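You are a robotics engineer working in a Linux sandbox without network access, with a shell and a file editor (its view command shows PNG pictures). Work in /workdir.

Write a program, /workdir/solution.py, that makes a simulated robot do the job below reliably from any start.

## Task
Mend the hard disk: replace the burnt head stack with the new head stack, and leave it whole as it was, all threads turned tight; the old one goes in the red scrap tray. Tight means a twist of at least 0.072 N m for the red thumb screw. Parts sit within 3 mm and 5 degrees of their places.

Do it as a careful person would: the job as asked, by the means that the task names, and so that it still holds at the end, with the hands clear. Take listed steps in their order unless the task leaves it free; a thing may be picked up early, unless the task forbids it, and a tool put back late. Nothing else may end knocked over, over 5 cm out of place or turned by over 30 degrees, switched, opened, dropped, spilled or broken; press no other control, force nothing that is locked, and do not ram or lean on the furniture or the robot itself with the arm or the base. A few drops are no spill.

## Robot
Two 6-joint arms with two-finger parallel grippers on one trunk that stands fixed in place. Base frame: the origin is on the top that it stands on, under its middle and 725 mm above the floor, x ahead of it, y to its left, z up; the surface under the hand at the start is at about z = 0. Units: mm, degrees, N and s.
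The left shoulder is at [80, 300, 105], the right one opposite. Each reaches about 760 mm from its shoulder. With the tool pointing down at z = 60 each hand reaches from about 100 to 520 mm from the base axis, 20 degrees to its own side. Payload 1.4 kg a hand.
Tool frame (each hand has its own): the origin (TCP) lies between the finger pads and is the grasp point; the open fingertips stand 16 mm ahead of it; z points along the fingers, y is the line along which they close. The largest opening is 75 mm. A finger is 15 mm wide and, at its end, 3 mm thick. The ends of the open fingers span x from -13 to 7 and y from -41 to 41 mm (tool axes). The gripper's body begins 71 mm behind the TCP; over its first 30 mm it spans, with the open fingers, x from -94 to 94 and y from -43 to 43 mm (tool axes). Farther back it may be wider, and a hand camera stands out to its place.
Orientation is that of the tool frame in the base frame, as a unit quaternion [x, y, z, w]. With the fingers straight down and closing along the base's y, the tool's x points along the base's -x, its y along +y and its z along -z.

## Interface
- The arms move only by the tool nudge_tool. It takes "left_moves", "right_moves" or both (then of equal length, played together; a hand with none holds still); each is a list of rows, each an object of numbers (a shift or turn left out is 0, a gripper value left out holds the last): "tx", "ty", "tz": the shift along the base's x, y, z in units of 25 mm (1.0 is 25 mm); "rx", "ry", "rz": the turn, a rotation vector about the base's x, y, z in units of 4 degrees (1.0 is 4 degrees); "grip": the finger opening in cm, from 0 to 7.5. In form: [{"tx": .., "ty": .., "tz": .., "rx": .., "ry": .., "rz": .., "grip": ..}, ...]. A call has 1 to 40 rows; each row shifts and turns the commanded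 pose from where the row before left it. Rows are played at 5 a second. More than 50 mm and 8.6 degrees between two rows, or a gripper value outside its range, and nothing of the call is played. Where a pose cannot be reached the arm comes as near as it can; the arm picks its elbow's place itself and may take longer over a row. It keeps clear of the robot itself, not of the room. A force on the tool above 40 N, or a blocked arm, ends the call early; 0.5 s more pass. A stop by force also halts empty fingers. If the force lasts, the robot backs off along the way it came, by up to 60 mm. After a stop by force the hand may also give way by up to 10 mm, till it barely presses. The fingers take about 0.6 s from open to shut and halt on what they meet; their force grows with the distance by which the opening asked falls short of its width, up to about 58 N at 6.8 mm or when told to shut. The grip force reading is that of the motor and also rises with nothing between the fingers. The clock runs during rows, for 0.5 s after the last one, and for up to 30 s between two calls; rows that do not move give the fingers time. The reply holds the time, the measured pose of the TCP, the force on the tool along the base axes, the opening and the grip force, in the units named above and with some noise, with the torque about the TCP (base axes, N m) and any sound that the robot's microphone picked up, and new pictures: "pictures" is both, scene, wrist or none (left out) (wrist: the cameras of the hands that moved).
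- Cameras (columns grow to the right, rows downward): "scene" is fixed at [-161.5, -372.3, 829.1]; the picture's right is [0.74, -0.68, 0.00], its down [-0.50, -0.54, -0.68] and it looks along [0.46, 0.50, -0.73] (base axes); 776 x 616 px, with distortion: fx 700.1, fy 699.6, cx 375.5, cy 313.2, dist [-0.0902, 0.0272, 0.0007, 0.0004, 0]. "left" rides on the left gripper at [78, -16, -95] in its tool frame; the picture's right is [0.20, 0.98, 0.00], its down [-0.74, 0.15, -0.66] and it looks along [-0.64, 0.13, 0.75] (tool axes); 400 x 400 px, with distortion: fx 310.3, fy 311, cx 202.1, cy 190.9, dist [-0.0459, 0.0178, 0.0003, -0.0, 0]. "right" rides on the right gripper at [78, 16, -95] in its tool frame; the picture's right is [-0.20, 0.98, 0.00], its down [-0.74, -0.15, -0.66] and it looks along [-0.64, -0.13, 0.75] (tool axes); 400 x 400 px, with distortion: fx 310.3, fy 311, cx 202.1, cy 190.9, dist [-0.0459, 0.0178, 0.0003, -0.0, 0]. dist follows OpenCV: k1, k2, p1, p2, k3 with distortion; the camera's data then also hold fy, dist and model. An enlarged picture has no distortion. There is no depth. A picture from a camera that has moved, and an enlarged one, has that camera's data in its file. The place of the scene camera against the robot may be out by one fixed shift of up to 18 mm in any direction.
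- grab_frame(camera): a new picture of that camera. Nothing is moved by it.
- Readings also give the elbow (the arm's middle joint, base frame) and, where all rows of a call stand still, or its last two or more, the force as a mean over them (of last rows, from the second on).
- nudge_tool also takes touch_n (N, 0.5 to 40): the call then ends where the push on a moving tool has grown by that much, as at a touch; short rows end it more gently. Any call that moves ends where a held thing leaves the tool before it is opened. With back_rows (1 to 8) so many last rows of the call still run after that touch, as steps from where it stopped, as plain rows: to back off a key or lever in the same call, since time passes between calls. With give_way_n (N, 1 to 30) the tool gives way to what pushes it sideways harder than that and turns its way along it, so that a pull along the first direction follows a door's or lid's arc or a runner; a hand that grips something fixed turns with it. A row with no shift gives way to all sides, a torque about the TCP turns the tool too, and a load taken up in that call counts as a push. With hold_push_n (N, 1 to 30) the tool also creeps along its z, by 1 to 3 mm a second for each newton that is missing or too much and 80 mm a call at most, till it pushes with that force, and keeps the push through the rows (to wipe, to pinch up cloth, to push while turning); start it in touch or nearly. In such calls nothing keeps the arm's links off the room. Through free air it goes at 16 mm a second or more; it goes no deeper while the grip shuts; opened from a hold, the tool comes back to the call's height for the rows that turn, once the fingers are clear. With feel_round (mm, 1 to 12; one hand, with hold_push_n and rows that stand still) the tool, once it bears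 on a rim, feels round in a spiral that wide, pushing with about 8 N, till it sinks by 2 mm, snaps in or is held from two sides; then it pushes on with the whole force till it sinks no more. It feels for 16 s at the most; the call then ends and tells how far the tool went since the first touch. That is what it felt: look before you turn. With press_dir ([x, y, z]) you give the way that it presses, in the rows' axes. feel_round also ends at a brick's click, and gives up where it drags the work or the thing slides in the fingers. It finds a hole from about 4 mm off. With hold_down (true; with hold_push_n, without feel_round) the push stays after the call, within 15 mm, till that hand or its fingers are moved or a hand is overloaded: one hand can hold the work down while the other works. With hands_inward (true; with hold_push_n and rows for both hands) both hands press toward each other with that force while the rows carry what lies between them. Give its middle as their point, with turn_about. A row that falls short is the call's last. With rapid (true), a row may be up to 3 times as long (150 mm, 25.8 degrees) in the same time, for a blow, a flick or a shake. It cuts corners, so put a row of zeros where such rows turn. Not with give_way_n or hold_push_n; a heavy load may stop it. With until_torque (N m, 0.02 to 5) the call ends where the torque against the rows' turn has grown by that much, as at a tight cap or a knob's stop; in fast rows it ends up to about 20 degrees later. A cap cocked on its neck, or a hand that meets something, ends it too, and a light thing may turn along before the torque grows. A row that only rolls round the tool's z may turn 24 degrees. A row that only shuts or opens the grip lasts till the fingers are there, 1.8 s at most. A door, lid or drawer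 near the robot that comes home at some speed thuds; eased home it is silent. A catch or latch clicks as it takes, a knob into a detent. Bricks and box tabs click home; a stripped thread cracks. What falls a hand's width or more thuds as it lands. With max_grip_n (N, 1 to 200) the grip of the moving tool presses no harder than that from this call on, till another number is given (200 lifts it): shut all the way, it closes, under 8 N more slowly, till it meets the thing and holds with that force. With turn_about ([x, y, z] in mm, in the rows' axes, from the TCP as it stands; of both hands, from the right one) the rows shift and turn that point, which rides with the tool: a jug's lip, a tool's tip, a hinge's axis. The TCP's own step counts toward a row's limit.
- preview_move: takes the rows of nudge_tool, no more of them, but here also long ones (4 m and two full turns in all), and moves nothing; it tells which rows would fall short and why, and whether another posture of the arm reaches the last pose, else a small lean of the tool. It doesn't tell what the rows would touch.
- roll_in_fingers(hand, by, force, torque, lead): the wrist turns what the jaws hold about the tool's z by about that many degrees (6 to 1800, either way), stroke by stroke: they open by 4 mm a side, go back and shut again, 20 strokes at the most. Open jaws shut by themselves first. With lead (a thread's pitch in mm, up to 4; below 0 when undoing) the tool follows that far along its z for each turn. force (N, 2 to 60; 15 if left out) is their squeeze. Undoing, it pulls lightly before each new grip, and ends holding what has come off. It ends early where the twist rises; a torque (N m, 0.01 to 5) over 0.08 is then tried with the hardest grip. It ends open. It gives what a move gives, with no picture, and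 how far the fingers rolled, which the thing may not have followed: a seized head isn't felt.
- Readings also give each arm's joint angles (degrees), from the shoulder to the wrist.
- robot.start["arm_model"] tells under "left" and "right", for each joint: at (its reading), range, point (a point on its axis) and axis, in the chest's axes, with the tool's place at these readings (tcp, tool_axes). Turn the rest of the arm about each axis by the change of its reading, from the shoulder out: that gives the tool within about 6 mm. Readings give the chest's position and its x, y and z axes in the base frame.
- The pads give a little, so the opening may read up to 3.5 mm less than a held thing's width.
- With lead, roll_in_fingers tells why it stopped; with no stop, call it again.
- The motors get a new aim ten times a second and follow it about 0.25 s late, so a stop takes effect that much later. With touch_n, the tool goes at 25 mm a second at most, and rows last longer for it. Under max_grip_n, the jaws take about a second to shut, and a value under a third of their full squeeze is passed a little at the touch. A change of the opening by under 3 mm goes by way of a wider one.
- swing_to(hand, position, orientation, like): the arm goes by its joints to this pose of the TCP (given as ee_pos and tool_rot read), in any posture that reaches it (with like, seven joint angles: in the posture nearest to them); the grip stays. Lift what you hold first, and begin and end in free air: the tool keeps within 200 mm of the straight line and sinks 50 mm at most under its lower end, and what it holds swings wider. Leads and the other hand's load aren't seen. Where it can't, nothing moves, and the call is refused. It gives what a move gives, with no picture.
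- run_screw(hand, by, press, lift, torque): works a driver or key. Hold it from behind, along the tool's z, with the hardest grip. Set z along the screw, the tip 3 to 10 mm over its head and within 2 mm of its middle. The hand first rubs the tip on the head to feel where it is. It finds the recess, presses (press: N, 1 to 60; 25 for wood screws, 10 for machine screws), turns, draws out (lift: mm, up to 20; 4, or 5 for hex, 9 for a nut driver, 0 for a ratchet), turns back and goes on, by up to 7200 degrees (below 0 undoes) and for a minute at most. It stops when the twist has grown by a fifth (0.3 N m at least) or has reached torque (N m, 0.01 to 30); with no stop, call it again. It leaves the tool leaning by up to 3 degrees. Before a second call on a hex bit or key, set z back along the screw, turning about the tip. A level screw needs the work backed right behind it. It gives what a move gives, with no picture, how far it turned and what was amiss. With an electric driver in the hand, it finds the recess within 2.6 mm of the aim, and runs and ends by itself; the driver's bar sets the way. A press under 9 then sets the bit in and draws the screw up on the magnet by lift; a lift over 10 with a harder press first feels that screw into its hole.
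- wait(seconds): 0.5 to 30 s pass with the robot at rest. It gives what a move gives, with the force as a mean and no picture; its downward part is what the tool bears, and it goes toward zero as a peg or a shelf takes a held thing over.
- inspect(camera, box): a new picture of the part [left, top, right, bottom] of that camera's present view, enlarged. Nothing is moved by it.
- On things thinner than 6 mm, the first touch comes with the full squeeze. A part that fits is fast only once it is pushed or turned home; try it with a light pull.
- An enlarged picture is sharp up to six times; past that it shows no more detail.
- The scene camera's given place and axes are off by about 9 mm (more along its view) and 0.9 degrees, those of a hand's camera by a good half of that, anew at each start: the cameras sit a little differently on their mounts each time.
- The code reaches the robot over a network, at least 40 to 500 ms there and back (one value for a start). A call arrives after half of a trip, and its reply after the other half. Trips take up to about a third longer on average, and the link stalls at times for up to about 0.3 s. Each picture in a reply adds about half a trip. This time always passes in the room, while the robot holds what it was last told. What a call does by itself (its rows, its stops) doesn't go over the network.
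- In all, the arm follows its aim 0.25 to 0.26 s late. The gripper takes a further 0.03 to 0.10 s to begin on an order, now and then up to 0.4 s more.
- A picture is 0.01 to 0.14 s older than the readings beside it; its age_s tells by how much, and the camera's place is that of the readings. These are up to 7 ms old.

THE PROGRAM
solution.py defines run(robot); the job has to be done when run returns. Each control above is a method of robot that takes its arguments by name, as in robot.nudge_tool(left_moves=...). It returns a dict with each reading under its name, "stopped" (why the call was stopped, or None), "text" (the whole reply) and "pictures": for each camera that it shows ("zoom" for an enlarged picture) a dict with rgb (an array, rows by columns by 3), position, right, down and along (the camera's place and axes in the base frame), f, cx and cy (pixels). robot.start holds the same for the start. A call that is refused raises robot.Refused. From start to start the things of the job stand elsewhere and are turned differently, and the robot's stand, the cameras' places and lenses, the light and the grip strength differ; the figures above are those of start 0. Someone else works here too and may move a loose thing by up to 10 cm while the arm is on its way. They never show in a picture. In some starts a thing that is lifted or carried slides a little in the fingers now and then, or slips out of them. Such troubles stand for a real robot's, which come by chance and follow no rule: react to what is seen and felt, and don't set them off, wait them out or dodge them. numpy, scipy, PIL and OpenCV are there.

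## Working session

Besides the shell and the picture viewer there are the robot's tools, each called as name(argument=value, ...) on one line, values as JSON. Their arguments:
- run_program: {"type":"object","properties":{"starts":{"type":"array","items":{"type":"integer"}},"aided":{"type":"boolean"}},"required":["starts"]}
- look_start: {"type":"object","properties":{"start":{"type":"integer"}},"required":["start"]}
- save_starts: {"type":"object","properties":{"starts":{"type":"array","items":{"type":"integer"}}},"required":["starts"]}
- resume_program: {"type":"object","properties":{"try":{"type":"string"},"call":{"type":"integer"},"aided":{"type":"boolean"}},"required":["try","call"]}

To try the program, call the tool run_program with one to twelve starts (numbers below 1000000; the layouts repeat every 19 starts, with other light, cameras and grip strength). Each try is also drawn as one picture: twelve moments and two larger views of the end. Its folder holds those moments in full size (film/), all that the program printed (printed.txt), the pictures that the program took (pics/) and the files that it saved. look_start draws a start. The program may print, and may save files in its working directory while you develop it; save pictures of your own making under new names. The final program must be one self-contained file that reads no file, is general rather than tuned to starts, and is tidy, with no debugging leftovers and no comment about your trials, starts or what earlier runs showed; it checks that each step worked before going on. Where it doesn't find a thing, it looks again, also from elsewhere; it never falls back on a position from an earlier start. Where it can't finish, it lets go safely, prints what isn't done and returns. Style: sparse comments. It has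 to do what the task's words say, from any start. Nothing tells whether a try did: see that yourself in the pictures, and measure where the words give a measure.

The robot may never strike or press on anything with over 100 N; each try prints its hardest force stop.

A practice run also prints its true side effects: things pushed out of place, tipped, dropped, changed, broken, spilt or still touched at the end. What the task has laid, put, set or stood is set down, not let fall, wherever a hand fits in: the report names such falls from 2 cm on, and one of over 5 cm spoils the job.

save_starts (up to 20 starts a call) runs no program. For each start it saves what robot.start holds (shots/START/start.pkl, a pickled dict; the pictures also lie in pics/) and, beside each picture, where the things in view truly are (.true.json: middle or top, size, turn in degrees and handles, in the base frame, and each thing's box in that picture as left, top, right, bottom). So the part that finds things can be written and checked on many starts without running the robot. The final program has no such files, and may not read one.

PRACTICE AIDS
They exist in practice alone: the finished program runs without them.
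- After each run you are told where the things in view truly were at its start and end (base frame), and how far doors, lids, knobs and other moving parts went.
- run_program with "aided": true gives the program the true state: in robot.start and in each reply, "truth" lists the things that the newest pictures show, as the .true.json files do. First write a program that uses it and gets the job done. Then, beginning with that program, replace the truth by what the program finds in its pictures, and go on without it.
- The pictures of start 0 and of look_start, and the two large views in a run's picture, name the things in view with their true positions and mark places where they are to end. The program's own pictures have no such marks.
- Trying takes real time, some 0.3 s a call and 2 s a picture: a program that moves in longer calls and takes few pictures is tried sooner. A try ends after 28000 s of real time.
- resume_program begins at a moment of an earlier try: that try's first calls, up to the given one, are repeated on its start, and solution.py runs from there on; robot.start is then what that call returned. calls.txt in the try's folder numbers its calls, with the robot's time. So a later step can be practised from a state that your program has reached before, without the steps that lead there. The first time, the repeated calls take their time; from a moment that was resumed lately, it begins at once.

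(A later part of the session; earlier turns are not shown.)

```bash
cd /workdir && cat src/d_arm.py
```

```text
# ---------------------------------------------------------------- arms

JOINTS = [0, 1, 3, 4, 5, 6]
SHOULDER, ROLL, FINE = 1, 5, [1, 3, 4, 5]
FRICTION = np.array([0.55, 1.3, 0.95, 0.75, 0.85, 0.8])  # degrees by which a joint trails its aim
LAG = np.array([0, 0, 0, 0.45, 0.45, 0.45])  # rows by which the wrist trails the big joints
PACE = np.array([5, 4, 6, 8, 8, 16])  # degrees a row
TRAVEL = 84.0
STIFFNESS = np.radians([80, 80, 80, 10, 10, 10]) * 1000  # N mm per degree


class Failure(Exception):
    pass


def require(condition, trouble):
    if not condition:
        raise Failure(trouble)


def eased(rows):
    """Shares of a way, one a row, with a gentle start and end."""
    count = int(rows) + 1
    return np.r_[[0.4][:count - 1], np.arange(1, count), count - 0.3, count] / count


class Kinematics:
    """The arm's chain, with a Kalman filter on how the true tool pose differs from the readings."""

    OFFSET, SAG, SLACK, BASE, TIP, LOCAL = (slice(6 * i, 6 * i + 6) for i in range(6))
    LOCAL_COV = spread(0.5, 0.5, 0.5, 0.15, 0.15, 0.15)

    def __init__(self, model, chest):
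        self.q0 = np.array(model["at"])[JOINTS]
        self.points = apply(chest, np.array(model["point"])[JOINTS])
        self.axes = unit(np.array(model["axis"])[JOINTS]) @ chest[:3, :3].T
        self.low, self.high = np.array(model["range"])[JOINTS].T
        self.home = chest @ pose(model["tcp"], Rotation.from_matrix(np.array(model["tool_axes"]).T).as_matrix())
        self.x = np.r_[np.zeros(6), 0, 0.2, 0, 0.8, 0.6, 0, -0.12, -0.04, 0, -0.05, -0.05, -0.05, np.zeros(18)]
        self.cov = spread(1, 1, 1, 2, 2, 3, 0, 0.3, 0.4, 1, 1, 0, *[0.04] * 6,
                          10, 10, 4, 1, 1, 1.5, 1, 1, 1, 0.4, 0.4, 0.4, *np.sqrt(np.diag(self.LOCAL_COV)))
        self.slack = np.zeros(6)

    def chain(self, q):
        T, points, axes = np.eye(4), [], []
        for p, a, turn in zip(self.points, self.axes, q - self.q0):
            points.append(T[:3, :3] @ p + T[:3, 3])
            axes.append(T[:3, :3] @ a)
            R = rotm(a * turn)
            T = T @ pose(p - R @ p, R)
        return T @ self.home, np.array(points), np.array(axes)

    def read(self, q):
        """The pose as the robot reads it, and its change for a degree of each joint."""
        T, points, axes = self.chain(q)
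        return T, np.vstack([np.radians(np.cross(axes, T[:3, 3] - points)).T, axes.T])

    def errors(self, q):
        T, J = self.read(q)
        load = -(np.degrees(J[2]) + np.cross(J[3:].T, T[:3, :3] @ [-40, 0, -110])[:, 2]) / 100
        return self.x[self.OFFSET] + self.x[self.SAG] * load + self.x[self.SLACK] * self.slack, load

    def true(self, q):
        T, J = self.read(q + self.errors(q)[0])
        return twist_pose(self.x[self.BASE]) @ T @ twist_pose(self.x[self.TIP] + self.x[self.LOCAL]), J

    def solve(self, goal, q, chain=None):
        for _ in range(30):
            T, J = (chain or self.true)(q)
            miss = np.r_[goal[:3, 3] - T[:3, 3], rotv(goal @ inv(T))]
            step = np.linalg.lstsq(J, miss, rcond=1e-4)[0]
            q = q + step * min(1, 25 / (abs(step).max() + 1e-9))
            if abs(miss).max() < 0.1:
                return q
        return None

    def allows(self, q, margin=2.0):
        return q is not None and (q > self.low + margin).all() and (q < self.high - margin).all()

    def travel(self, dq):
        self.slack = np.clip(self.slack + np.sign(dq) * (abs(dq) - 0.03).clip(0) / 0.12, -1, 1)
        keep = np.exp(-norm(dq) / 40)
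        self.x[self.LOCAL] *= keep
        self.cov[self.LOCAL] *= keep
        self.cov[:, self.LOCAL] *= keep
        self.cov[self.LOCAL, self.LOCAL] += (1 - keep ** 2) * self.LOCAL_COV

    def sensitivity(self, q):
        """The tool's twist, in its own frame, for each of the filter's numbers."""
        T, J = self.true(q)
        J = np.vstack([T[:3, :3].T @ J[:3], T[:3, :3].T @ J[3:]])
        return np.hstack([J, J * self.errors(q)[1], J * self.slack, adjoint(inv(T)), np.eye(6), np.eye(6)])

    def learn(self, q, seen, place, noise):
        """A thing known to be at `place` was seen at `seen` in the tool's frame."""
        before = self.x.copy()
        self.cov[self.LOCAL, self.LOCAL] += 0.1 * self.LOCAL_COV
        for _ in range(3):
            H = adjoint(inv(seen)) @ self.sensitivity(q)
            miss = pose_twist(inv(self.true(q)[0] @ seen) @ place)
            gain = self.cov @ H.T @ np.linalg.inv(H @ self.cov @ H.T + noise)
            self.x = before + gain @ (miss + H @ (self.x - before))
        self.cov = self.cov - gain @ H @ self.cov
        self.cov = (self.cov + self.cov.T) / 2


class Arm:
    """Steers one arm by its joints, aiming past each joint's friction."""

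    def __init__(self, robot, side):
        start = robot.start
        self.robot, self.side = robot, side
        self.kin = Kinematics(start["arm_model"][side], pose(start["chest position"], np.array(start["chest axes"]).T))
        self.q, self.aim = self.kin.q0.copy(), self.kin.q0.copy()
        self.lead = np.array([-FRICTION, FRICTION])
        self.take(start)
        self.foot = self.kin.points[0]
        self.outward = np.eye(6)[0] * np.sign(self.foot[1] * self.kin.axes[0, 2])

    @property
    def tool(self):
        return self.kin.true(self.q)[0]

    def take(self, reply, via=()):
        self.reply, self.opening = reply, reply[self.side + "_opening"]
        q = np.array(reply[self.side + "_joint angles"])[JOINTS]
        T, J = self.kin.read(q)
        J = J[:3]
        q += J.T @ np.linalg.solve(J @ J.T + 9 * np.eye(3), reply[self.side + "_ee_pos"] - T[:3, 3])
        for step in np.diff([self.q, *via, q], axis=0):
            self.kin.travel(step)
        self.q = q

    def play(self, aims, via=(), **options):
        """Each aim is a set of joint angles, or a number for the fingers' opening."""
        rows, aim, last = [], self.aim, self.kin.read(self.aim)[0]
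        for item in aims:
            if np.ndim(item) == 0:
                rows.append({"grip": float(item) / 10})
                continue
            aim, T = item, self.kin.read(item)[0]
            step = np.r_[(T[:3, 3] - last[:3, 3]) / 25, rotv(T @ inv(last)) / 4]
            if norm(step[:3]) > 1.95 or norm(step[3:]) > 2.1:
                options["rapid"] = True
            rows.append(dict(zip(("tx", "ty", "tz", "rx", "ry", "rz"), step.round(6).tolist())))
            last = T
        try:
            self.take(self.robot.nudge_tool(**{self.side + "_moves": rows}, **options), via)
        except self.robot.Refused as refusal:
            raise Failure(f"a move was refused: {refusal}")
        self.aim = aim
        if self.reply["stopped"] or "out of reach" in self.reply["text"]:
            reason, self.aim = self.reply["stopped"] or "the arm fell short", self.q
            self.restate_aim()
            raise Failure(reason)

    def restate_aim(self):
        """Rows are relative and may be cut short, so this gives the robot the aim as a whole pose."""
        T = self.kin.read(self.aim)[0]
        try:
            self.take(self.robot.swing_to(hand=self.side, position=T[:3, 3].tolist(), like=np.insert(self.aim, 2, 0).tolist(),
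                                          orientation=Rotation.from_matrix(T[:3, :3]).as_quat().tolist()))
        except self.robot.Refused as refusal:
            print(f"The {self.side} arm could not be given its pose anew: {refusal}")

    def leads(self, q):
        lead = self.lead.copy()
        lead[:, SHOULDER] *= norm((self.kin.read(q)[0][:3, 3] - self.foot)[:2]) / 320
        return lead

    def leading(self, path, q, lean):
        """Aims that pull the joints along a path, and the pull that is left at its end."""
        aims = []
        for step, to in zip(np.diff([q, *path], axis=0), path):
            lean = np.where(abs(step) > 0.02, np.where(step > 0, *self.leads(to)[::-1]), lean)
            aims.append(to + lean + LAG * step)
        return aims, lean

    def follow(self, path, adapt=0.25):
        """Runs through joint angles, one set a row, and leaves each joint at rest within its friction."""
        start, end = self.q, path[-1]
        aims, lean = self.leading(path, start, self.aim - start)
        aims += [end + lean] * 2 + [end + self.leads(end).mean(0)]
        for i in range(0, len(aims), 40):
            self.play(aims[i:i + 40], path[:-2][i:i + 38])
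        moved = np.flatnonzero(abs(end - [start, *path][-3:][0]) > 0.02)
        way = (lean[moved] > 0).astype(int)
        self.lead[way, moved] += adapt * (end - self.q)[moved].clip(-0.4, 0.4)
        self.lead = np.sign(self.lead) * abs(self.lead).clip(0.35 * FRICTION, 1.8 * FRICTION)

    def trace(self, poses, q=None):
        path = [self.q if q is None else q]
        for T in poses:
            path.append(self.kin.solve(T, path[-1]))
            if not self.kin.allows(path[-1], 0):
                raise Failure("a pose is out of reach")
        return path[1:]

    def line(self, goal, speed=12.0):
        start = self.tool
        shift, spin = goal[:3, 3] - start[:3, 3], rotv(goal @ inv(start))
        shares = eased(max(norm(shift) / speed, norm(spin) / 12))
        return self.trace([pose(start[:3, 3] + s * shift, rotm(s * spin) @ start[:3, :3]) for s in shares])

    def move(self, goal, speed=12.0, adapt=0.25):
        self.follow(self.line(goal, speed), adapt)

    def near_trunk(self, q, posts=TRUNK):
        T, joints, _ = self.kin.chain(q)
        forearm = np.linspace(joints[2], joints[3], 10)
        points = np.vstack([apply(T, HAND_POINTS), forearm - 25 * unit(forearm * [1, 1, 0])])[:, None]
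        return ((norm(points[..., :2] - posts[:, :2], axis=2) < posts[:, 2]) & (points[..., 2] < posts[:, 3])).any()

    def posture(self, goal, margin=3.0):
        """The joint angles for a pose, or None."""
        turn = np.sign(self.kin.axes[[0, ROLL], 2])
        out = bearing(goal[:3, 3] - self.foot)
        roll = wrap(bearing(-goal[:3, 0]) - out)
        if abs(roll) > 140 or norm(apply(goal, [-44, 0, -240])[:2] - self.foot[:2]) > 540:
            return None
        q = self.kin.solve(goal, np.array([turn[0] * out, 20, 95, 65, 90, turn[1] * roll]))
        return q if self.kin.allows(q, margin) and not self.near_trunk(q) else None

    def reaches(self, goal, above=25):
        return all(self.posture(shifted(goal, UP * z), 7) is not None for z in (above, 0))

    def cleared(self, q, height):
        """Those joint angles, raised to that height and swung off the trunk."""
        for _ in range(3):
            T, J = self.kin.true(q)
            q = q + np.eye(6)[SHOULDER] * max(0, height - T[2, 3]) / J[2, SHOULDER]
        while self.near_trunk(q, TRUNK[:2]):
            q = q + self.outward
        return q

    def travel(self, goal, height=TRAVEL):
        """Up, over by the joints no lower than that height, and down. The goal is a pose or joint angles."""
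        end = goal if goal.ndim == 1 else self.posture(goal)
        if end is None:
            raise Failure("a pose is out of reach")
        stops, path = [self.q, self.cleared(self.q, height), self.cleared(end, height), end], []
        for i, (a, b) in enumerate(zip(stops, stops[1:])):
            if i == 1 or abs(b - a).max() > 0.02:
                leg = [a + s * (b - a) for s in eased((abs(b - a) / PACE).max())]
                path += [self.cleared(q, height) for q in leg] if i == 1 else leg
        self.follow(path)

    def go(self, goal, height=TRAVEL):
        """Straight if it is near, else over the top."""
        way = pose_twist(inv(self.tool) @ goal)
        if norm((goal - self.tool)[:2, 3]) < 20 and norm(way[3:]) < 25:
            self.move(goal, 8)
        else:
            self.travel(goal, height)

    def rise(self, by, speed=4.0):
        self.move(shifted(self.tool, UP * by), speed, 0)

    def park(self):
        rest = self.kin.q0 + 70 * self.outward
        if abs(rest - self.q).max() > 5:
            self.travel(rest, 100)
            self.restate_aim()

    def hover(self, goal, by):
        """Goes that far above the goal, to where the shoulder alone leads down to it."""
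        self.move(self.kin.true(self.cleared(self.trace([goal])[0], goal[2, 3] + by))[0], 6)

    def fine_step(self, goal, point):
        """The turn of shoulder and wrist alone that takes a point of the tool and its heading to the goal."""
        T, J = self.kin.true(self.q)
        lever = T[:3, :3] @ point
        J = np.vstack([J[:3] + np.radians(np.cross(J[3:].T, lever)).T, J[5]])
        step = np.zeros(6)
        step[FINE] = np.linalg.solve(J[:, FINE], [*(apply(goal, point) - apply(T, point)), rotv(goal @ inv(T))[2]])
        return step, J

    def settle(self, goal, point, within, turn=2.0, height=None):
        """Trims the wrist till the shoulder alone would bring the point home; with `height`, does that too."""
        for _ in range(7):
            step, J = self.fine_step(goal, point)
            off = abs(step) * norm(J[:3], axis=0) > [0, height or np.inf, 0, within, within, np.inf]
            off[ROLL] = abs(step[ROLL]) > turn
            if not off[ROLL]:
                step[FINE[:3]] += np.linalg.solve(J[:3, FINE[:3]], J[:3, ROLL] * step[ROLL])
                off[3:5] = abs(step[3:5]) * norm(J[:3, 3:5], axis=0) > within
            log("   settle", step * norm(J[:3], axis=0), step[ROLL])  # dev
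            if not off.any():
                break
            self.follow([self.q + step * off], 0.6)

    def dip(self, by, point):
        """Lowers a point of the tool by the shoulder alone, which leaves the other joints as they were trimmed."""
        J = self.fine_step(self.tool, point)[1]
        self.follow([self.q - np.eye(6)[SHOULDER] * s * by / J[2, SHOULDER] for s in eased(max(2, abs(by) / 2))], 0)

    def strain(self, force, point):
        """How far each aim must lie past its joint for a point of the tool to bear on a thing with that force."""
        T, J = self.kin.true(self.q)
        return (np.degrees(J[:3].T) + np.cross(J[3:].T, T[:3, :3] @ point)) @ force / STIFFNESS

    def ease_to(self, aim, rows=5):
        self.play([self.aim + s * (aim - self.aim) for s in eased(rows)])

    def heard(self, sound):
        return any(line.startswith("heard") and sound in line for line in self.reply["text"].splitlines())

    def grip(self, width, force=None):
        self.play([width], **({} if force is None else {"max_grip_n": force}))
```

```bash
cd /workdir && cat src/e_hand.py
```

```text
# ---------------------------------------------------------------- cameras and hands

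KNOWN = spread(1.5, 1.5, 1, 0.4, 0.4, 1)
ROUGH = spread(6, 6, 3, 1.5, 1.5, 5)
ASKEW = spread(6, 6, 6, 8, 8, 6)
TUMBLED = spread(8, 8, 8, 14, 14, 12)
PROBES = [np.zeros(3)] * 2 + [r * heading(a) for r, first in ((1, 0), (1.8, 45)) for a in first + np.array([0, 180, 90, 270])]


def grasp(z, yaw=0.0, lean=0.0, x=0.0):
    """The tool's pose on a thing. At yaw 180 the camera is on the thing's +x side; a lean below 0 lowers the camera."""
    return pose([x, 0, z], rotz(yaw) @ DOWN @ rotm([0, lean, 0])) @ pose(-PAD)


class Thing:
    """`fitting` are the grasps with which it is built in, `moving` more with which it can be moved, best first."""

    def __init__(self, name, shape, mark=None, fitting=(), moving=(), widths=(0, 0), opening=0.0, force=35.0, height=TRAVEL):
        self.name, self.shape, self.mark = name, shape, mark
        self.fitting, self.moving = list(fitting), [*fitting, *moving]
        self.widths, self.opening, self.force, self.height = widths, opening, force, height
        self.T, self.seated = None, False

    @property
    def middle(self):
        return apply(self.T, self.shape.middle)

    def copy(self, T=None):
        twin = copy.copy(self)
        twin.T = self.T if T is None else T
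        return twin

    def distance(self, points):
        return self.shape.distance(apply(inv(self.T), points)).min()


def best_fit(pics, shape, T, doubts, enough=0.85):
    """Fits with ever more doubt about the guess till most of the outline is found."""
    best = None
    for doubt in doubts:
        fit = Fit(pics, shape, T, doubt, tries=2500)
        fit = Fit(pics, shape, fit.T, doubt, coarse=False)
        if best is None or fit.quality > best.quality + 0.03:
            best = fit
        if best.quality > enough:
            break
    note_fit(best, pics, T)  # dev
    return best


class Eye:
    def __init__(self, robot, name):
        self.robot, self.name = robot, name
        self.wide = Picture(robot.start["pictures"][name])

    def picture(self, box=None):
        box = [0, 0, *self.wide.size] if box is None else box
        pic = Picture(self.robot.inspect(camera=self.name, box=[int(b) for b in box])["pictures"]["zoom"])
        note_pic(self, pic)  # dev
        return pic

    def zoom(self, point, radius):
        P, size = apply(inv(self.camera), point), self.wide.size
        half = size * np.clip(radius * self.wide.f / max(P[2], 1) / size.min(), 1 / 12, 1 / 2)
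        uv = self.wide.project(P).clip(half, size - half)
        return self.picture([*(uv - half), *(uv + half)])

    def close_up(self, thing):
        return self.zoom(thing.middle, thing.shape.radius + 14)

    def measure(self, thing, doubts=(KNOWN, ROUGH), least=0.55):
        """Updates the thing's pose if it is seen near where it was thought to be, and tells how well, else 0."""
        fit = best_fit([self.close_up(thing)], thing.shape, inv(self.camera) @ thing.T, doubts)
        log("  measure", self.name, thing.name, fit.quality, fit.count, pose_twist(inv(thing.T) @ self.camera @ fit.T))  # dev
        if fit.quality < least:
            return 0
        thing.T = self.camera @ fit.T
        return fit.quality

    def spot(self, thing, views, doubts=(ROUGH, ASKEW, TUMBLED)):
        """Seeks the thing in views, each a picture with the middle and half width of a square on the table."""
        found = [f for pic, centre, half in views for f in sweep(pic, self.camera, thing.mark or thing.shape, centre, half)]
        found.sort(key=lambda f: -f[0])
        log("  spot", thing.name, [(round(float(s), 2), T[:2, 3].round().tolist()) for s, T in found[:5]])  # dev
        best = 0
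        for score, T in found[:5]:
            likely = thing.copy(T)
            if best < 0.8 and score > max(0.3, found[0][0] - 0.2):
                quality = self.measure(likely, doubts, 0.65)
                best, thing.T = max((best, thing.T), (quality, likely.T), key=lambda f: f[0])
        return best


class Overhead(Eye):
    def __init__(self, robot):
        super().__init__(robot, "scene")
        self.camera = self.wide.given

    def survey(self):
        centres = [np.array([x, y, 0.0]) for x in (160, 390) for y in (-160, 70, 300)]
        return [(self.zoom(centre, 215), centre, 120) for centre in centres]

    def bare_mat(self):
        """Gives a function that tells how far the mat is bare round points."""
        cell, corner = 3, np.array([0, -330, 0])
        grid = corner + cell * np.stack(np.meshgrid(range(200), range(260), 0, indexing="ij"), -1)[:, :, 0]
        maps, shown = plan_view(self.picture(), self.camera, grid, 1.5)
        green = maps[GREEN - 1]
        bare = shown & (green > 0.45 * np.percentile(green[shown], 75))
        room = cell * cv2.distanceTransform(np.pad(bare, 1).astype(np.uint8), cv2.DIST_L2, 5)
        return lambda X: room[tuple(np.moveaxis(((X - corner)[..., :2] / cell + 1.5).astype(int).clip(0, bare.shape), -1, 0))]


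class Hand(Arm, Eye):
    def __init__(self, robot, side):
        Arm.__init__(self, robot, side)
        Eye.__init__(self, robot, side)
        self.mount = inv(self.kin.home) @ self.wide.given
        self.held, self.hold = None, None
        self.mounted = self.aligned = False

    @property
    def camera(self):
        return self.tool @ self.mount

    @property
    def load(self):
        return self.tool @ self.hold

    def picture(self, box=None):
        pic = super().picture(box)
        pic.blockers = [hull_planes(apply(inv(self.mount), hull), 1.2) for hull in hand_hulls(self.opening)]
        return pic

    def past_load(self, pic):
        """Marks what the held thing hides in the picture."""
        if self.held:
            pic.blockers += [hull_planes(apply(inv(self.mount) @ self.hold, c), 0.8) for c in self.held.shape.corners]
        return pic

    def close_up(self, thing):
        return self.past_load(super().close_up(thing))

    def find_mount(self):
        """Finds from the fingers' outline how the camera sits on the hand."""
        if self.mounted:
            return
        pics = [Eye.picture(self), Eye.picture(self, np.tile(self.wide.size, 2) * [0.175, 0.075, 0.825, 0.725])]
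        fit = Fit(pics, fingers(self.opening, -LIGHT), inv(self.mount), spread(4, 4, 4, 0.2, 0.2, 0.2))
        fit = Fit(pics, fingers(self.opening, ANY), fit.T, spread(2, 2, 2, 0.2, 0.2, 0.2), coarse=False)
        log("mount", self.side, pose_twist(inv(self.mount) @ inv(fit.T)), fit.quality)  # dev
        if fit.quality > 0.8:
            self.mount, self.mounted = inv(fit.T), True

    def sight(self, landmark):
        """Corrects the arm's model by a look at a thing whose place is known."""
        H = adjoint(inv(landmark.T) @ self.tool) @ self.kin.sensitivity(self.q)
        doubt = H @ self.kin.cov @ H.T + spread(1, 1, 1, 0.3, 0.3, 0.3)
        pic = self.past_load(self.picture())
        fit = best_fit([pic], landmark.shape, inv(self.camera) @ landmark.T, (doubt, 2 * doubt, 5 * doubt), 0.65)
        log("  sight", self.side, fit.quality, fit.count, pose_twist(inv(landmark.T) @ self.camera @ fit.T))  # dev
        if fit.quality > 0.5:
            noise = np.linalg.inv(fit.info + 1e-3 * np.eye(6)) + spread(0.15, 0.15, 0.1, 0.04, 0.04, 0.06)
            self.kin.learn(self.q, self.mount @ fit.T, landmark.T, noise)
        return fit.quality > 0.5

    def facing(self, point, roll=0.0):
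        """An upright frame at a point, in which a grasp of yaw 0 takes about that roll of the wrist."""
        return pose(point, rotz(bearing(point - self.foot) + roll))

    def view_of(self, point, rolls=(0, 50, -50, 90, -90), height=80.0):
        """A pose over the point from which the camera sees it, or None."""
        poses = (self.facing([*point[:2], 0], roll) @ grasp(height, lean=lean) for lean in (0, -12, 12, -24) for roll in rolls)
        return next((T for T in poses if self.posture(T, 6) is not None), None)

    def close_in(self, thing, grip, look, opening):
        """Lowers the open fingers round the thing and shuts them. `look` renews what is known of its place."""
        self.grip(opening)
        self.go(shifted(thing.T @ grip, UP * 28))
        require(look(), f"the {thing.name} is not seen where it was")
        self.hover(thing.T @ grip, 11)
        require(look(), f"the {thing.name} is not seen where it was")
        self.settle(thing.T @ grip, PAD, 0.45, 1.5)
        self.dip((self.tool - thing.T @ grip)[2, 3], PAD)
        look()
        self.settle(thing.T @ grip, PAD, 1, 2.5, 0.9)
        self.close_on(thing)

    def close_on(self, thing):
        self.grip(0, thing.force)
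        log(" close", thing.name, self.opening, self.reply[self.side + "_grasp_force"], apply(inv(thing.T) @ self.tool, PAD))  # dev
        require(thing.widths[0] < self.opening < thing.widths[1], f"the fingers did not close on the {thing.name}")
        self.held, self.hold = thing, inv(self.tool) @ thing.T

    def check_hold(self):
        """Sees how the held thing now lies in the fingers."""
        thing = self.held
        pic = self.zoom(apply(self.load, thing.shape.middle), thing.shape.radius + 10)
        doubts = (spread(1, 0.7, 1, 1, 2, 2), spread(3, 1, 3, 3, 7, 5), spread(5, 2, 5, 5, 14, 10))
        fit = best_fit([pic], thing.shape, inv(self.mount) @ self.hold, doubts, 0.75)
        log("  hold", thing.name, fit.quality, fit.count, pose_twist(inv(self.hold) @ self.mount @ fit.T), self.opening)  # dev
        require(fit.quality > 0.4 and self.opening > thing.widths[0], f"the {thing.name} is not seen in the fingers")
        self.hold = self.mount @ fit.T
        thing.T = self.load

    def carry(self, place):
        self.go(place @ inv(self.hold), self.held.height)
        self.check_hold()

    def let_go(self):
        thing = self.held
        thing.T, self.held = self.load, None
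        self.grip(self.opening + 5)
        self.rise(20)
        self.grip(max(thing.opening, 34))

    def set_down(self, place):
        """Stands the held thing on a level surface and sees that it stays."""
        thing = self.held
        self.carry(shifted(place, UP * 26))
        self.hover(place @ inv(self.hold), 5)
        for _ in range(4):
            before = self.load[2, 3]
            self.dip(5, PAD)
            log("  down", self.load[:3, 3] - place[:3, 3])  # dev
            if before - self.load[2, 3] < 2.5:
                break
        self.let_go()
        require(self.measure(thing, (KNOWN, ROUGH, ASKEW), 0.4), f"the {thing.name} is not where it was set down")

    def insert(self, seat, entry, look, play, turn=5.0):
        """Lowers the held thing to `seat()`. It meets its guide `entry` mm above that, and may be off by `play` there."""
        def over(height, aside=(0, 0, 0)):
            return seat() @ pose(UP * height + aside) @ inv(self.hold)

        def height():
            return (inv(seat()) @ self.load)[2, 3]

        self.carry(shifted(seat(), UP * (entry + 14)))
        require(look(), f"the place for the {self.held.name} is not seen")
        for probe in PROBES:
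            self.hover(over(entry, probe * play), 3.5)
            self.check_hold()
            look()
            if height() < entry + 1.2:
                self.dip(-2.5, PAD)
            self.settle(over(entry, probe * play), self.hold[:3, 3], play / 4, turn)
            self.dip(height() - entry + 5, self.hold[:3, 3])
            log(" peck", probe, pose_twist(inv(seat()) @ self.load), height() - entry)  # dev
            if height() < entry - 2.7:
                self.move(over(-2, probe * play), 2.5, 0)
                log(" home", pose_twist(inv(seat()) @ self.load))  # dev
                if height() < 2:
                    return
            self.rise(entry + 3 - height(), 3)
        raise Failure(f"the {self.held.name} does not go into its place")

    def ring(self, head, rolls, q=None):
        """The joints' way round an upright screw from one roll to another; `head` is the grasp at roll 0."""
        centre = pose(apply(head, PAD))
        turns = rolls[0] + eased(abs(rolls[1] - rolls[0]) / 21) * (rolls[1] - rolls[0])
        return self.trace([centre @ flat_pose(0, 0, 0, turn) @ inv(centre) @ head for turn in turns], q)

    def stroke(self, head, rolls, force, bias):
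        """Grips, turns from one roll to the other, opens and comes back."""
        out = self.ring(shifted(head, -UP), rolls)
        back = self.ring(shifted(head, bias), rolls[::-1], out[-1])
        turning, lean = self.leading(out, self.q, self.aim - self.q)
        returning, lean = self.leading(back, out[-1], lean)
        self.play([0, *turning, 28, *returning, back[-1] + lean], (out + back)[:-2], max_grip_n=force)
```

```bash
cd /workdir && cat src/f_job.py
```

```text
# ---------------------------------------------------------------- the job

HEAD = 16.0  # how far above its tip a screw is held
LEANS = (0, -12, 12, -24, 24, -36)


class Job:
    def __init__(self, robot):
        self.left, self.right, self.scene = Hand(robot, "left"), Hand(robot, "right"), Overhead(robot)
        self.disk = Thing("disk", cradle().plus(cover(), COVER_SEAT))
        self.holder, self.tray, self.stand = Thing("screw holder", holder()), Thing("tray", tray()), Thing("stand", stand())
        self.cover = Thing("cover", cover(), None, [grasp(27.5, 270, lean) for lean in (-8, -20)],
                           [grasp(27.5, yaw, lean) for lean in (0, -20) for yaw in range(0, 360, 45)], (14, 19), 32, 45, 76)
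        self.magnet = Thing("magnet", magnet(), None, [grasp(8, 180, -27) @ pose(-2.5 * UP)],
                            [grasp(10, yaw, lean) for lean in LEANS for yaw in (180, 0)], (38, 43), 52, 50, 64)
        by_hub = [grasp(12.3, 180, x=-2.5)]
        anyhow = [grasp(z, yaw, lean, x) for z, x in ((12, 0), (14, 0), (10, 14), (12, 14)) for lean in LEANS for yaw in (180, 0)]
        self.new = Thing("new head stack", stack(LIGHT), stack(LIGHT).only("wire", "bore"), by_hub, anyhow, (5, 16), 23, 40, 78)
        self.burnt = Thing("burnt head stack", stack(0), None, by_hub, anyhow, (5, 16), 23, 40, 66)
        self.screws = [Thing(f"screw {k + 1}", screw(), widths=(11.5, 15.5), opening=28, force=30) for k in range(4)]

    @property
    def things(self):
        return [self.disk, self.holder, self.tray, self.stand, self.cover, self.magnet, self.new, self.burnt, *self.screws]

    def seats(self):
        return [(self.cover, COVER_SEAT), (self.magnet, MAGNET_SEAT), (self.burnt, STACK_SEAT), (self.new, STACK_SEAT),
                *((thing, flat_pose(*post, SCREW_HOME)) for thing, post in zip(self.screws, POSTS))]

    def seat_of(self, thing):
        return self.disk.T @ dict(self.seats())[thing]

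    def note(self, thing, seated):
        """Keeps the disk's shape in step with what is built in."""
        thing.seated = seated
        shape = cradle() if self.cover.seated else body()
        for part, seat in self.seats():
            if part.seated and (part is self.cover or part in self.screws or not self.cover.seated):
                shape = shape.plus(part.shape, seat, part is self.cover)
        self.disk.shape = shape

    # ---- finding things

    def park(self):
        self.right.park()
        self.left.park()

    def use(self, hand):
        """Clears the other arm away; at first use, learns this arm's errors from looks at the disk."""
        (self.right if hand is self.left else self.left).park()
        if not hand.aligned:
            views = [hand.view_of(self.disk.middle, [roll], 90) for roll in (0, 65, -65)]
            seen = 0
            for view in (view for view in views if view is not None):
                hand.travel(view, 100)
                hand.find_mount()
                seen += hand.mounted and hand.sight(self.disk)
            require(seen > 1, f"the {hand.side} hand does not see the disk")
            hand.aligned = True

    def survey(self):
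        disk, scene, hand = self.disk, self.scene, self.left
        hand.find_mount()
        self.right.find_mount()
        self.park()
        views = scene.survey()
        require(scene.spot(disk, views, [ROUGH, ASKEW]), "the disk is not found")
        level = flat_pose(*disk.T[:2, 3], 0, yaw_of(disk.T))
        scene.camera, disk.T = level @ inv(disk.T) @ scene.camera, level
        for thing in (self.holder, self.tray, self.stand, self.new):
            scene.spot(thing, views)
        seen, view = disk.copy(), hand.view_of(disk.middle, height=100)
        require(view is not None, "the disk is out of reach")
        hand.travel(view, 100)
        require(hand.measure(seen, [spread(s, s, 8, 4, 4, 5) for s in (15, 25, 40)]), "the left hand does not see the disk")
        shift = (seen.T - disk.T)[:3, 3] * [1, 1, 0]
        scene.camera = shifted(scene.camera, shift)
        for thing in self.things:
            thing.T = None if thing.T is None else shifted(thing.T, shift)
        for thing in (self.cover, self.magnet, self.burnt, *self.screws):
            thing.T = self.seat_of(thing)
            self.note(thing, True)
        self.use(hand)

    def look_for(self, thing, point):
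        """Seeks the thing round a point with the camera of a hand that gets there."""
        for hand in (self.left, self.right):
            view = hand.view_of(point)
            if view is not None:
                self.use(hand)
                hand.travel(view)
                if thing.T is not None and norm(thing.middle - point) < 20 and hand.measure(thing, (ROUGH, ASKEW, TUMBLED), 0.8):
                    return hand
                pic = hand.picture()
                return hand if hand.spot(thing, [(pic, point + 60 * heading(a), 45) for a in range(45, 360, 90)]) else None

    def find(self, thing):
        """Looks where the thing was, then from overhead, then all over the table. Gives the hand that sees it."""
        def guesses():
            if thing.T is not None:
                yield thing.middle
            self.park()
            if self.scene.spot(thing, self.scene.survey()):
                yield thing.middle
            tour = [apply(self.disk.T, [x, y, 0]) for y in range(240, -250, -120) for x in (-130, 0, 130)[::(-1) ** (y // 120 % 2)]]
            for point in tour:
                if self.look_for(thing, point):
                    yield thing.middle

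        for point in guesses():
            hand = self.look_for(thing, point)
            if hand:
                return hand
        raise Failure(f"the {thing.name} is not found")

    # ---- moving loose things

    def usable(self, hand, thing, grasps):
        """The grasps that the hand reaches with room for its fingers, the best first."""
        others = [other for other in self.things if other is not thing and other.T is not None and not other.seated
                  and other.distance(thing.middle) < 130]
        rated = []
        for rank, grip in enumerate(grasps):
            tool = thing.T @ grip
            points = apply(tool, np.vstack([finger_points(thing.opening), finger_points(thing.widths[1]), HAND_POINTS[64:]]))
            room = min([points[:, 2].min() + 1] + [other.distance(points) for other in others])
            if room > 0.5 and hand.reaches(tool):
                rated.append((rank / len(grasps) + max(0, 2.5 - room) + 4 * (1 + tool[2, 2]), grip))
        return sorted(rated, key=lambda r: r[0])

    def free_place(self, thing, room, near, yaws, suits):
        """The bare spot nearest to a point where the thing can stand, of those that suit."""
        grid = np.array([[x, y, 0.0] for x in range(90, 480, 15) for y in range(-240, 380, 15)])
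        outline = np.vstack([s * thing.shape.rows[::3, :3] for s in (1, 0.75, 0.5, 0.25)])
        places = [(norm(p - near) + 8 * rank, p, yaw) for rank, yaw in enumerate(yaws)
                  for p in grid[room(grid[:, None] + outline @ rotz(yaw).T).min(1) > 14]]
        places = (flat_pose(*p, yaw) for _, p, yaw in sorted(places, key=lambda p: p[0]))
        return next((place for place in places if suits(place)), None)

    def pick(self, hand, thing, grip):
        self.use(hand)
        hand.close_in(thing, grip, lambda: hand.measure(thing, (KNOWN, ROUGH, ASKEW)), thing.opening)
        hand.rise(20)
        hand.check_hold()

    def lay_ready(self, thing):
        """Moves the thing till the left hand can take it as it has to be built in, and gives that grasp."""
        for _ in range(3):
            hand = self.find(thing)
            for other in (self.holder, self.stand, self.tray):
                if other.T is not None and other.distance(thing.middle) < 40:
                    hand.measure(other)
            fitting = self.usable(self.left, thing, thing.fitting)
            if fitting and fitting[0][0] < 1 and tilt_of(thing.T) < 6 and thing.T[2, 3] < 8:
                return fitting[0][1]
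            self.shift(thing)
        raise Failure(f"the {thing.name} cannot be laid ready")

    def shift(self, thing):
        self.park()
        room, seat = self.scene.bare_mat(), self.seat_of(thing)
        yaws = yaw_of(seat) + np.array([0, 30, -30, 60, 90, -60, 120, 150])
        ways = [(cost + 0.3 * (hand is self.right), hand, grip)
                for hand in (self.left, self.right) for cost, grip in self.usable(hand, thing, thing.moving)]
        log("ways", len(ways), sorted(round(float(w[0]), 2) for w in ways)[:5])  # dev
        for _, hand, grip in sorted(ways, key=lambda way: way[0])[:8]:
            place = self.free_place(thing, room, apply(self.disk.T, [-110, 100, 0]), yaws, lambda T: hand.reaches(T @ grip)
                                    and all(self.left.reaches(T @ flat_pose(0, 0, 0, a) @ thing.fitting[0]) for a in (-12, 12)))
            if place is not None:
                log("shift", hand.side, pose_twist(grip @ pose(PAD, DOWN)), "to", place[:2, 3], yaw_of(place))  # dev
                self.pick(hand, thing, grip)
                return hand.set_down(place)
        raise Failure(f"no hand gets at the {thing.name}")

    def take(self, thing):
        if self.left.held is not thing:
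            self.pick(self.left, thing, self.lay_ready(thing))

    def spare_place(self, thing, near):
        """A place on the mat for a part that comes out of the disk, and the grasp for it."""
        self.park()
        room, seat = self.scene.bare_mat(), self.seat_of(thing)
        for grip in thing.fitting:
            place = self.free_place(thing, room, apply(self.disk.T, near), yaw_of(seat) + np.array([0, 20, -20, 45, 90]),
                                    lambda T: self.left.reaches(T @ grip))
            if place is not None:
                return place, grip
        raise Failure(f"there is no room for the {thing.name}")

    # ---- screws

    def sight(self):
        return self.left.sight(self.disk)

    def head_grasp(self, thing):
        """The grasp of a screw that is home, at roll 0, and the rolls between which the hand can turn it."""
        hand, point, rolls, best = self.left, self.seat_of(thing)[:3, 3], np.arange(-135, 136, 5), None
        for lean in (-8, -14, 0):
            postures = [hand.posture(hand.facing(point + 3 * UP, roll) @ grasp(HEAD, lean=lean), 5) for roll in rolls]
            barred = rolls[[q is None for q in postures]]
            span = barred[barred < 0].max(initial=-140) + 5, barred[barred >= 0].min(initial=140) - 5
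            if best is None or np.ptp(span) > np.ptp(best[1]) + 20:
                best = hand.facing(point) @ grasp(HEAD, lean=lean), span
        require(np.ptp(best[1]) > 60, f"the {thing.name} is out of reach")
        return best

    def screw_rise(self, thing):
        """How far the screw stands above its tight place."""
        hand, seat = self.left, self.seat_of(thing)
        require(self.sight() and hand.measure(thing, [spread(0.4, 0.4, 2, 0.5, 0.5, 0.01)]), f"the {thing.name} is not seen")
        rise = thing.T[2, 3] - seat[2, 3]
        log(" rise", thing.name, thing.T[:3, 3] - seat[:3, 3])  # dev
        thing.T = shifted(seat, UP * rise)
        return rise

    def straddle(self, thing, head, roll):
        """Brings the open fingers round the head of a screw in the disk."""
        hand, head = self.left, shifted(head, (thing.T - self.seat_of(thing))[:3, 3])
        if norm(apply(hand.tool, PAD) - apply(head, PAD)) > 6:
            hand.grip(thing.opening)
            hand.go(shifted(head, UP * 20))
            require(self.sight(), "the disk is not seen")
            hand.move(shifted(head, UP * 2))
        now = wrap(bearing(hand.tool[:3, 1]) - bearing(head[:3, 1]))
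        path = hand.ring(head, (now, roll))
        if abs(now - roll) > 8:
            hand.follow(path)
        goal = hand.kin.true(path[-1])[0]
        rise = self.screw_rise(thing)
        hand.settle(goal, PAD, 0.8, 5, 0.8)
        return rise

    def spin(self, thing, head, rolls, rise, strokes, forces):
        hand, bias = self.left, np.zeros(3)
        for k in range(strokes):
            rise = np.clip(rise + (rolls[1] - rolls[0]) / 360 * PITCH, 0, THREAD)
            hand.stroke(shifted(head, UP * rise), rolls, forces[k > 0], bias)
            require(not hand.heard("crack"), f"the thread of the {thing.name} cracked")
            miss = apply(hand.tool, PAD) - apply(head, PAD) - UP * rise
            log("  stroke", miss)  # dev
            bias = (bias - 0.6 * miss).clip(-4, 4)
        thing.T = shifted(self.seat_of(thing), UP * rise)

    def unscrew(self, thing):
        hand, (head, rolls) = self.left, self.head_grasp(thing)
        lead = np.ptp(rolls) / 360 * PITCH
        for _ in range(4):
            rise = self.straddle(thing, head, rolls[0])
            if rise > THREAD - 0.4:
                break
            self.spin(thing, head, rolls, rise, int((THREAD - rise) / lead + 1), (45, 25))
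        else:
            raise Failure(f"the {thing.name} does not come loose")
        hand.close_on(thing)
        hand.follow(hand.ring(shifted(head, UP * rise), (rolls[0], min(40, rolls[1]))), 0)
        self.draw_out(thing, self.cover)

    def draw_out(self, thing, host):
        """Lifts a part a little, sees that what it sat in stays down, and lifts it clear."""
        hand, start, under = self.left, self.left.tool, host.copy()
        hand.rise(6, 2)
        if hand.measure(under, (KNOWN, spread(2, 2, 4, 3, 3, 1))):
            lifted = apply(under.T @ inv(host.T), thing.T[:3, 3])[2] - thing.T[2, 3]
            log(" host lifted", lifted)  # dev
            if lifted > 3.5:
                hand.move(shifted(start, -UP), 2, 0)
                hand.let_go()
                raise Failure(f"the {thing.name} is still fast")
        self.note(thing, False)
        hand.move(shifted(start, UP * 18), 3, 0)
        hand.check_hold()

    def hole(self, thing):
        return self.holder.T @ pose([HOLDER_HOLES[self.screws.index(thing)], 0, 4])

    def upright(self, point):
        """A pose at the point for the held screw, in which the hand reaches it."""
        hand = self.left
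        for roll in (0, 30, -30, 60, -60, 90, -90):
            place = hand.facing(point, roll + 90 - bearing(inv(hand.hold)[:3, 1]))
            if hand.reaches(place @ inv(hand.hold)):
                return place[:3, :3]
        raise Failure(f"the place for the {hand.held.name} is out of reach")

    def remove_screw(self, thing):
        hand = self.left
        self.use(hand)
        if thing.seated:
            self.unscrew(thing)
        require(hand.held is thing, f"the {thing.name} is lost")
        R = self.upright(self.hole(thing)[:3, 3])
        hand.insert(lambda: pose(self.hole(thing)[:3, 3], R), 8, lambda: hand.measure(self.holder), 0.8)
        hand.let_go()
        require(hand.measure(thing) and norm((thing.T - self.hole(thing))[:3, 3]) < 4, f"the {thing.name} is not in the holder")

    def fit_screw(self, thing):
        hand, seat = self.left, self.seat_of(thing)
        self.use(hand)
        head, rolls = self.head_grasp(thing)
        if not thing.seated:
            if hand.held is not thing:
                thing.T = hand.facing(thing.T[:3, 3])
                self.pick(hand, thing, inv(hand.facing(seat[:3, 3])) @ head)
            mouth = shifted(seat, UP * THREAD)[:3, 3]
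            R = self.upright(mouth)
            hand.insert(lambda: pose(mouth, R), 4.7, self.sight, 0.8)
            now = wrap(bearing(hand.tool[:3, 1]) - bearing(head[:3, 1]))
            hand.follow(hand.ring(pose(mouth - 2 * UP, R) @ inv(hand.hold), (0, rolls[0] + 10 - now)), 0)
            hand.held, thing.T = None, pose(mouth)
            hand.grip(thing.opening)
            self.note(thing, True)
        self.tighten(thing, head, rolls[::-1])

    def tighten(self, thing, head, rolls):
        hand, lead = self.left, np.ptp(rolls) / 360 * PITCH
        rise = self.straddle(thing, head, rolls[0])
        for _ in range(3):
            self.spin(thing, head, rolls, rise, int(rise / lead + 1.5), (14, 14))
            rise = self.straddle(thing, head, rolls[0])
            if rise < 0.5:
                break
        else:
            raise Failure(f"the {thing.name} does not go down")
        for force in (0, 14, 25, 0, 25):  # dev
            log("twist", force, self.twist(head, force))  # dev
        self.screw_rise(thing)
        hand.rise(20)

    def twist(self, head, force):
        """Turns slowly with that grip, and tells by how many degrees the wrist's roll trails its aim."""
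        hand, lags = self.left, []
        hand.follow(hand.ring(head, (wrap(bearing(hand.tool[:3, 1]) - bearing(head[:3, 1])), 40)))
        hand.grip(0, force) if force else None
        for roll in (40, 20, 0, -20):
            path = [q for k in range(4) for q in hand.ring(head, (roll - 5 * k, roll - 5 * k - 5))[-1:]]
            aims, lean = hand.leading(path, hand.q, hand.aim - hand.q)
            hand.play(aims + [path[-1] + lean], path)
            lags.append((hand.aim - hand.q)[ROLL])
            log("   ", hand.aim - hand.q, hand.reply["left_ft_torque"], hand.reply["left_wrist_force"])  # dev
        hand.grip(28)
        return np.array(lags)

    # ---- cover, magnet and head stacks

    def remove_cover(self):
        hand, thing = self.left, self.cover
        if thing.seated:
            self.place, grip = self.spare_place(thing, [0, -135, 0])
            hand.close_in(thing, grip, self.sight, thing.opening)
            self.note(thing, False)
            hand.rise(22, 3)
            hand.check_hold()
        if hand.held:
            hand.set_down(self.place)
        hand.travel(hand.view_of(self.disk.middle))
        require(self.sight(), "the open disk is not seen")

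    def remove_magnet(self):
        hand, thing = self.left, self.magnet
        if thing.seated:
            self.place, grip = self.spare_place(thing, [-115, 0, 0])
            self.pull_magnet(grip)
        self.use(hand)
        if hand.held:
            hand.set_down(self.place)

    def pull_magnet(self, grip):
        """The magnet holds harder than the disk weighs, so the right hand keeps the disk down."""
        hand, helper, thing, axes = self.left, self.right, self.magnet, self.disk.T[:3, :3]
        press = self.disk.T @ pose([-48, -42.5, 15.9], rotz(-97) @ rotm([0, 47, 0]) @ rotz(90) @ DOWN) @ pose(-TIP * UP)
        aside = shifted(press, axes @ [-8, -60, 45])
        self.use(helper)
        helper.grip(0, 10)
        helper.travel(aside)
        helper.sight(self.disk)
        hand.close_in(thing, grip, self.sight, thing.opening)
        for step in ([0, -6, 12], [0, 0, 4]):
            helper.move(shifted(press, axes @ step), 8)
            helper.sight(self.disk)
        helper.move(shifted(press, -UP), 3, 0)
        resting, start, slack = helper.aim, hand.tool, hand.aim
        try:
            helper.ease_to(resting + helper.strain(axes @ [0, 4, -18], TIP * UP), 8)
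            pull = hand.strain(unit(2 * UP - start[:3, 2]), PAD)
            for force in range(5, 20):
                hand.ease_to(slack + force * pull, 1)
                log("  pull", force, (hand.tool - start)[:3, 3])  # dev
                if hand.heard("pop") or hand.tool[2, 3] > start[2, 3] + 4.5:
                    break
            else:
                hand.ease_to(slack)
                hand.let_go()
                raise Failure("the magnet does not come off")
            hand.move(shifted(start, UP * 14), 3, 0)
            self.note(thing, False)
        finally:
            helper.ease_to(resting)
            helper.move(shifted(press, axes @ [0, -15, 15]))
            helper.move(aside)
        helper.park()
        hand.check_hold()

    def scrap_stack(self):
        hand, thing = self.left, self.burnt
        self.find(self.tray)
        self.use(hand)
        if thing.seated:
            hand.close_in(thing, pose([0, 0.5, 0]) @ thing.fitting[0], self.sight, 19)
            self.draw_out(thing, self.disk)
        self.take(thing)
        for roll in (0, 30, -30, 60, -60):
            place = hand.facing(apply(self.tray.T, 4 * UP), roll + 180) @ pose(thing.shape.middle * [-1, 0, 0])
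            if hand.reaches(place @ inv(hand.hold)):
                break
        hand.carry(shifted(place, UP * 30))
        before = self.tray.middle
        require(hand.measure(self.tray) and norm(self.tray.middle - before) < 10, "the tray is not where it was")
        hand.set_down(place)

    def check_seated(self, thing, within):
        require(self.sight() and self.left.measure(thing), f"the {thing.name} is not seen in its place")
        miss = pose_twist(inv(self.seat_of(thing)) @ thing.T)
        log("seated", thing.name, miss)  # dev
        require(norm(miss[:3]) < within and norm(miss[3:]) < 4, f"the {thing.name} does not sit in its place")
        thing.T = self.seat_of(thing)

    def fit_stack(self):
        hand, thing = self.left, self.new
        self.take(thing)
        hand.insert(lambda: self.seat_of(thing), 11, self.sight, 0.9, 0.5)
        hand.let_go()
        self.note(thing, True)
        self.check_seated(thing, 2.5)

    def fit_magnet(self):
        hand, thing = self.left, self.magnet
        self.take(thing)
        hand.insert(lambda: self.seat_of(thing), 5, self.sight, 0.7, 0.6)
        slack = hand.aim
        for force in (4, 8, 12):
            hand.ease_to(slack + hand.strain(-force * unit(2 * UP - hand.tool[:3, 2]), PAD), 3)
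            log("  push", force, pose_twist(inv(self.seat_of(thing)) @ hand.load))  # dev
        hand.ease_to(slack)
        hand.let_go()
        self.note(thing, True)
        self.check_seated(thing, 2.5)

    def fit_cover(self):
        hand, thing, seat = self.left, self.cover, self.seat_of(self.cover)
        self.take(thing)
        for aside in (-50, -30):
            hand.carry(seat @ pose([0, aside, 24]))
            self.sight()
        hand.insert(lambda: seat, 15, lambda: True, 1.3, 0.3)
        hand.let_go()
        self.note(thing, True)
        self.check_seated(thing, 2.5)

    # ---- the whole

    def recover(self):
        """Frees the hands after a failed step; a thing that is still in the fingers stays there."""
        for hand in (self.right, self.left):
            if hand.held and hand.opening < hand.held.widths[0]:
                hand.held = None
            if not hand.held and hand.tool[2, 3] < TRAVEL:
                hand.grip(min(hand.opening + 6, 75))
            if hand.tool[2, 3] < TRAVEL - 20:
                hand.rise(20)

    def attempt(self, name, step, *things):
        for _ in range(TRIES):
            try:
                step(*things)
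                return True
            except Failure as failure:
                print(f"Trouble in the step '{name}': {failure}.")
                log("FAIL", name, failure)  # dev
                with contextlib.suppress(Failure):
                    self.recover()
        return False

    def work(self):
        steps = [("find the disk", self.survey),
                 ("lay the new head stack ready", self.lay_ready, self.new),
                 ("find the screw holder", self.find, self.holder),
                 *((f"take out {thing.name}", self.remove_screw, thing) for thing in self.screws),
                 ("take off the cover", self.remove_cover),
                 ("take off the magnet", self.remove_magnet),
                 ("put the burnt head stack in the tray", self.scrap_stack),
                 ("fit the new head stack", self.fit_stack),
                 ("fit the magnet", self.fit_magnet),
                 ("fit the cover", self.fit_cover),
                 *((f"fit and tighten {thing.name}", self.fit_screw, thing) for thing in self.screws)]
        for k, step in enumerate(steps):
            if not checkpoint(self, k, step[0]): continue  # dev
            if not self.attempt(*step):
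                print("Not done: " + "; ".join(step[0] for step in steps[k:]) + ".")
                break
        else:
            print("The disk is mended.")
        self.park()


TRIES = 1


def run(robot):
    Job(robot).work()
```

```bash
cd /workdir && cat exp/t1.py && cat exp/g2f.py && cat exp/off.py && cat sh.py && cat exp/p3.py exp/p5.py
```

```text
exec(open('exp/off.py').read())
r=Dummy();r.start=pickle.load(open('runs/022_start0/start.pkl','rb'));t=time.time();j=Job(r);print(time.time()-t)
for c in ((210,0),(260,0),(310,0),(260,100),(310,100)):
    j.disk.T=flat_pose(*c,0);t=time.time();print(c,[(round(180-tilt_of(h)),tuple(map(int,s))) for h,s in map(j.head_grasp,j.screws)],round(time.time()-t,1),[j.left.reaches(j.seat_of(x)@x.fitting[0]) for x in (j.cover,j.magnet,j.new)],j.left.reaches(j.seat_of(j.cover)@pose([0,-50,24])@j.cover.fitting[0]))
exec(open('exp/g2b.py').read().split('def frames')[0])
bad=[l for l in L if not getattr(j,l[0]).near_trunk(l[2])];print(len(bad),len(L))
for l in bad:print(l[0],l[1],l[2].round(),l[4][:3,3].round(),getattr(j,l[0]).near_trunk(l[3]))
import sys,pickle,time,glob; sys.path[:0]=['exp','.']
for f in sorted(glob.glob('src/[a-z]_*.py'))+['dbg.py','dev.py']: exec(compile(open(f).read(),f,'exec'))
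from mont import mont
from sh import load,img,rgb_of,folder
def log(*a): pass
def note_fit(*a): pass
def pic_of(s):
    p=Picture({**s['shot'],'rgb':rgb_of(s)})
    if 'mount' in s:p.blockers=[hull_planes(apply(inv(s['mount']),h),1.2) for h in hand_hulls(s['opening'])]
    return p
def back(p,T,uv,z):
    C=inv(T);d=C[:3,:3]@p.rays(uv);return C[:3,3]+d*(z-C[2,3])/d[2]
class Dummy: pass
def job_of(run,i):
    r=Dummy();r.start=pickle.load(open(folder(run)+'/start.pkl','rb'));j=Job(r);restore(j,pickle.load(open(folder(run)+f'/ck{i}.pkl','rb'))['state']);return j
import pickle,sys,cv2,glob,numpy as np
from mont import mont
def folder(run):
    if '_' not in run: a,b=run.split('.');run=f'{int(a):03d}_start{b}'
    return f'/workdir/runs/{run}'
def load(run): return pickle.load(open(folder(run)+'/rec.pkl','rb'))
def rgb_of(s): return cv2.imdecode(s['jpg'],1)[:,:,::-1] if 'jpg' in s else s['shot']['rgb']
def img(s,i='',fits=(),k=2):
    im=np.clip(255*(rgb_of(s)[:,:,::-1]/255.)**.8,0,255).astype(np.uint8);im=cv2.resize(im,None,fx=k,fy=k,interpolation=cv2.INTER_CUBIC);t=''
    for f in fits:
        t+=f" {f['quality']:.2f}"
        for p,o in zip(f['uv'],f['ok']): cv2.circle(im,tuple(int(round(a)) for a in ((p+.5)*k-.5)*16),26,(0,255,255) if o else (255,0,255),-1,cv2.LINE_AA,4)
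    cv2.putText(im,f"{i} {s['tag']}{t}",(4,30),0,1.1,(0,0,0),5);cv2.putText(im,f"{i} {s['tag']}{t}",(4,30),0,1.1,(0,255,255),2);return im
if __name__=='__main__':
    # sh.py cols h  RUN.START idx... [RUN.START idx...]  (suffix p = plain)
    out=[]
    for a in sys.argv[3:]:
        if '.' in a or '_' in a: D=load(a);S=D['shots'];r=a.split('.')[-1];continue
        plain=a.endswith('p');a=a.rstrip('p')
        idx=list(range(len(S)))[slice(*[int(x) if x else None for x in a.split(':')])] if ':' in a else [int(a)%len(S)]
        out+=[img(S[i],f'{r}#{i}',[f for f in D.get('fits',[]) if f['n']==i and not plain]) for i in idx]
    mont(out,'/workdir/v/a.jpg',int(sys.argv[1]),int(sys.argv[2]))
exec(open('exp/off.py').read())
D=load(sys.argv[1])
for k,kw,r in D['rec'][-int(sys.argv[2]):]:
    print(k,{a:(len(b) if isinstance(b,list) else b) for a,b in kw.items()},r.get('left_joint angles'),r.get('left_ee_pos'),r.get('stopped'),[l[:300] for l in r['text'].split('\n') if not l.startswith(('left_','right_','chest','clock','truth'))])
exec(open('exp/off.py').read())
D=load(sys.argv[1])
for i,(k,kw,r) in list(enumerate(D['rec']))[int(sys.argv[2]):int(sys.argv[3])]:
    if 'left_ee_pos' not in r: continue
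    m=[(s[0],np.round([sum(x.get(c,0) for x in kw[s+'_moves'])*(25 if c[0]=='t' else 4) for c in ('tx','ty','tz','rx','ry','rz')],1)) for s in('left','right') if s+'_moves' in kw]
    print(i,*(m[0] if m else [k]),*[r[s+c] for s in sys.argv[4:] for c in('_ee_pos','_wrist_force')],r['stopped'] or '')
```

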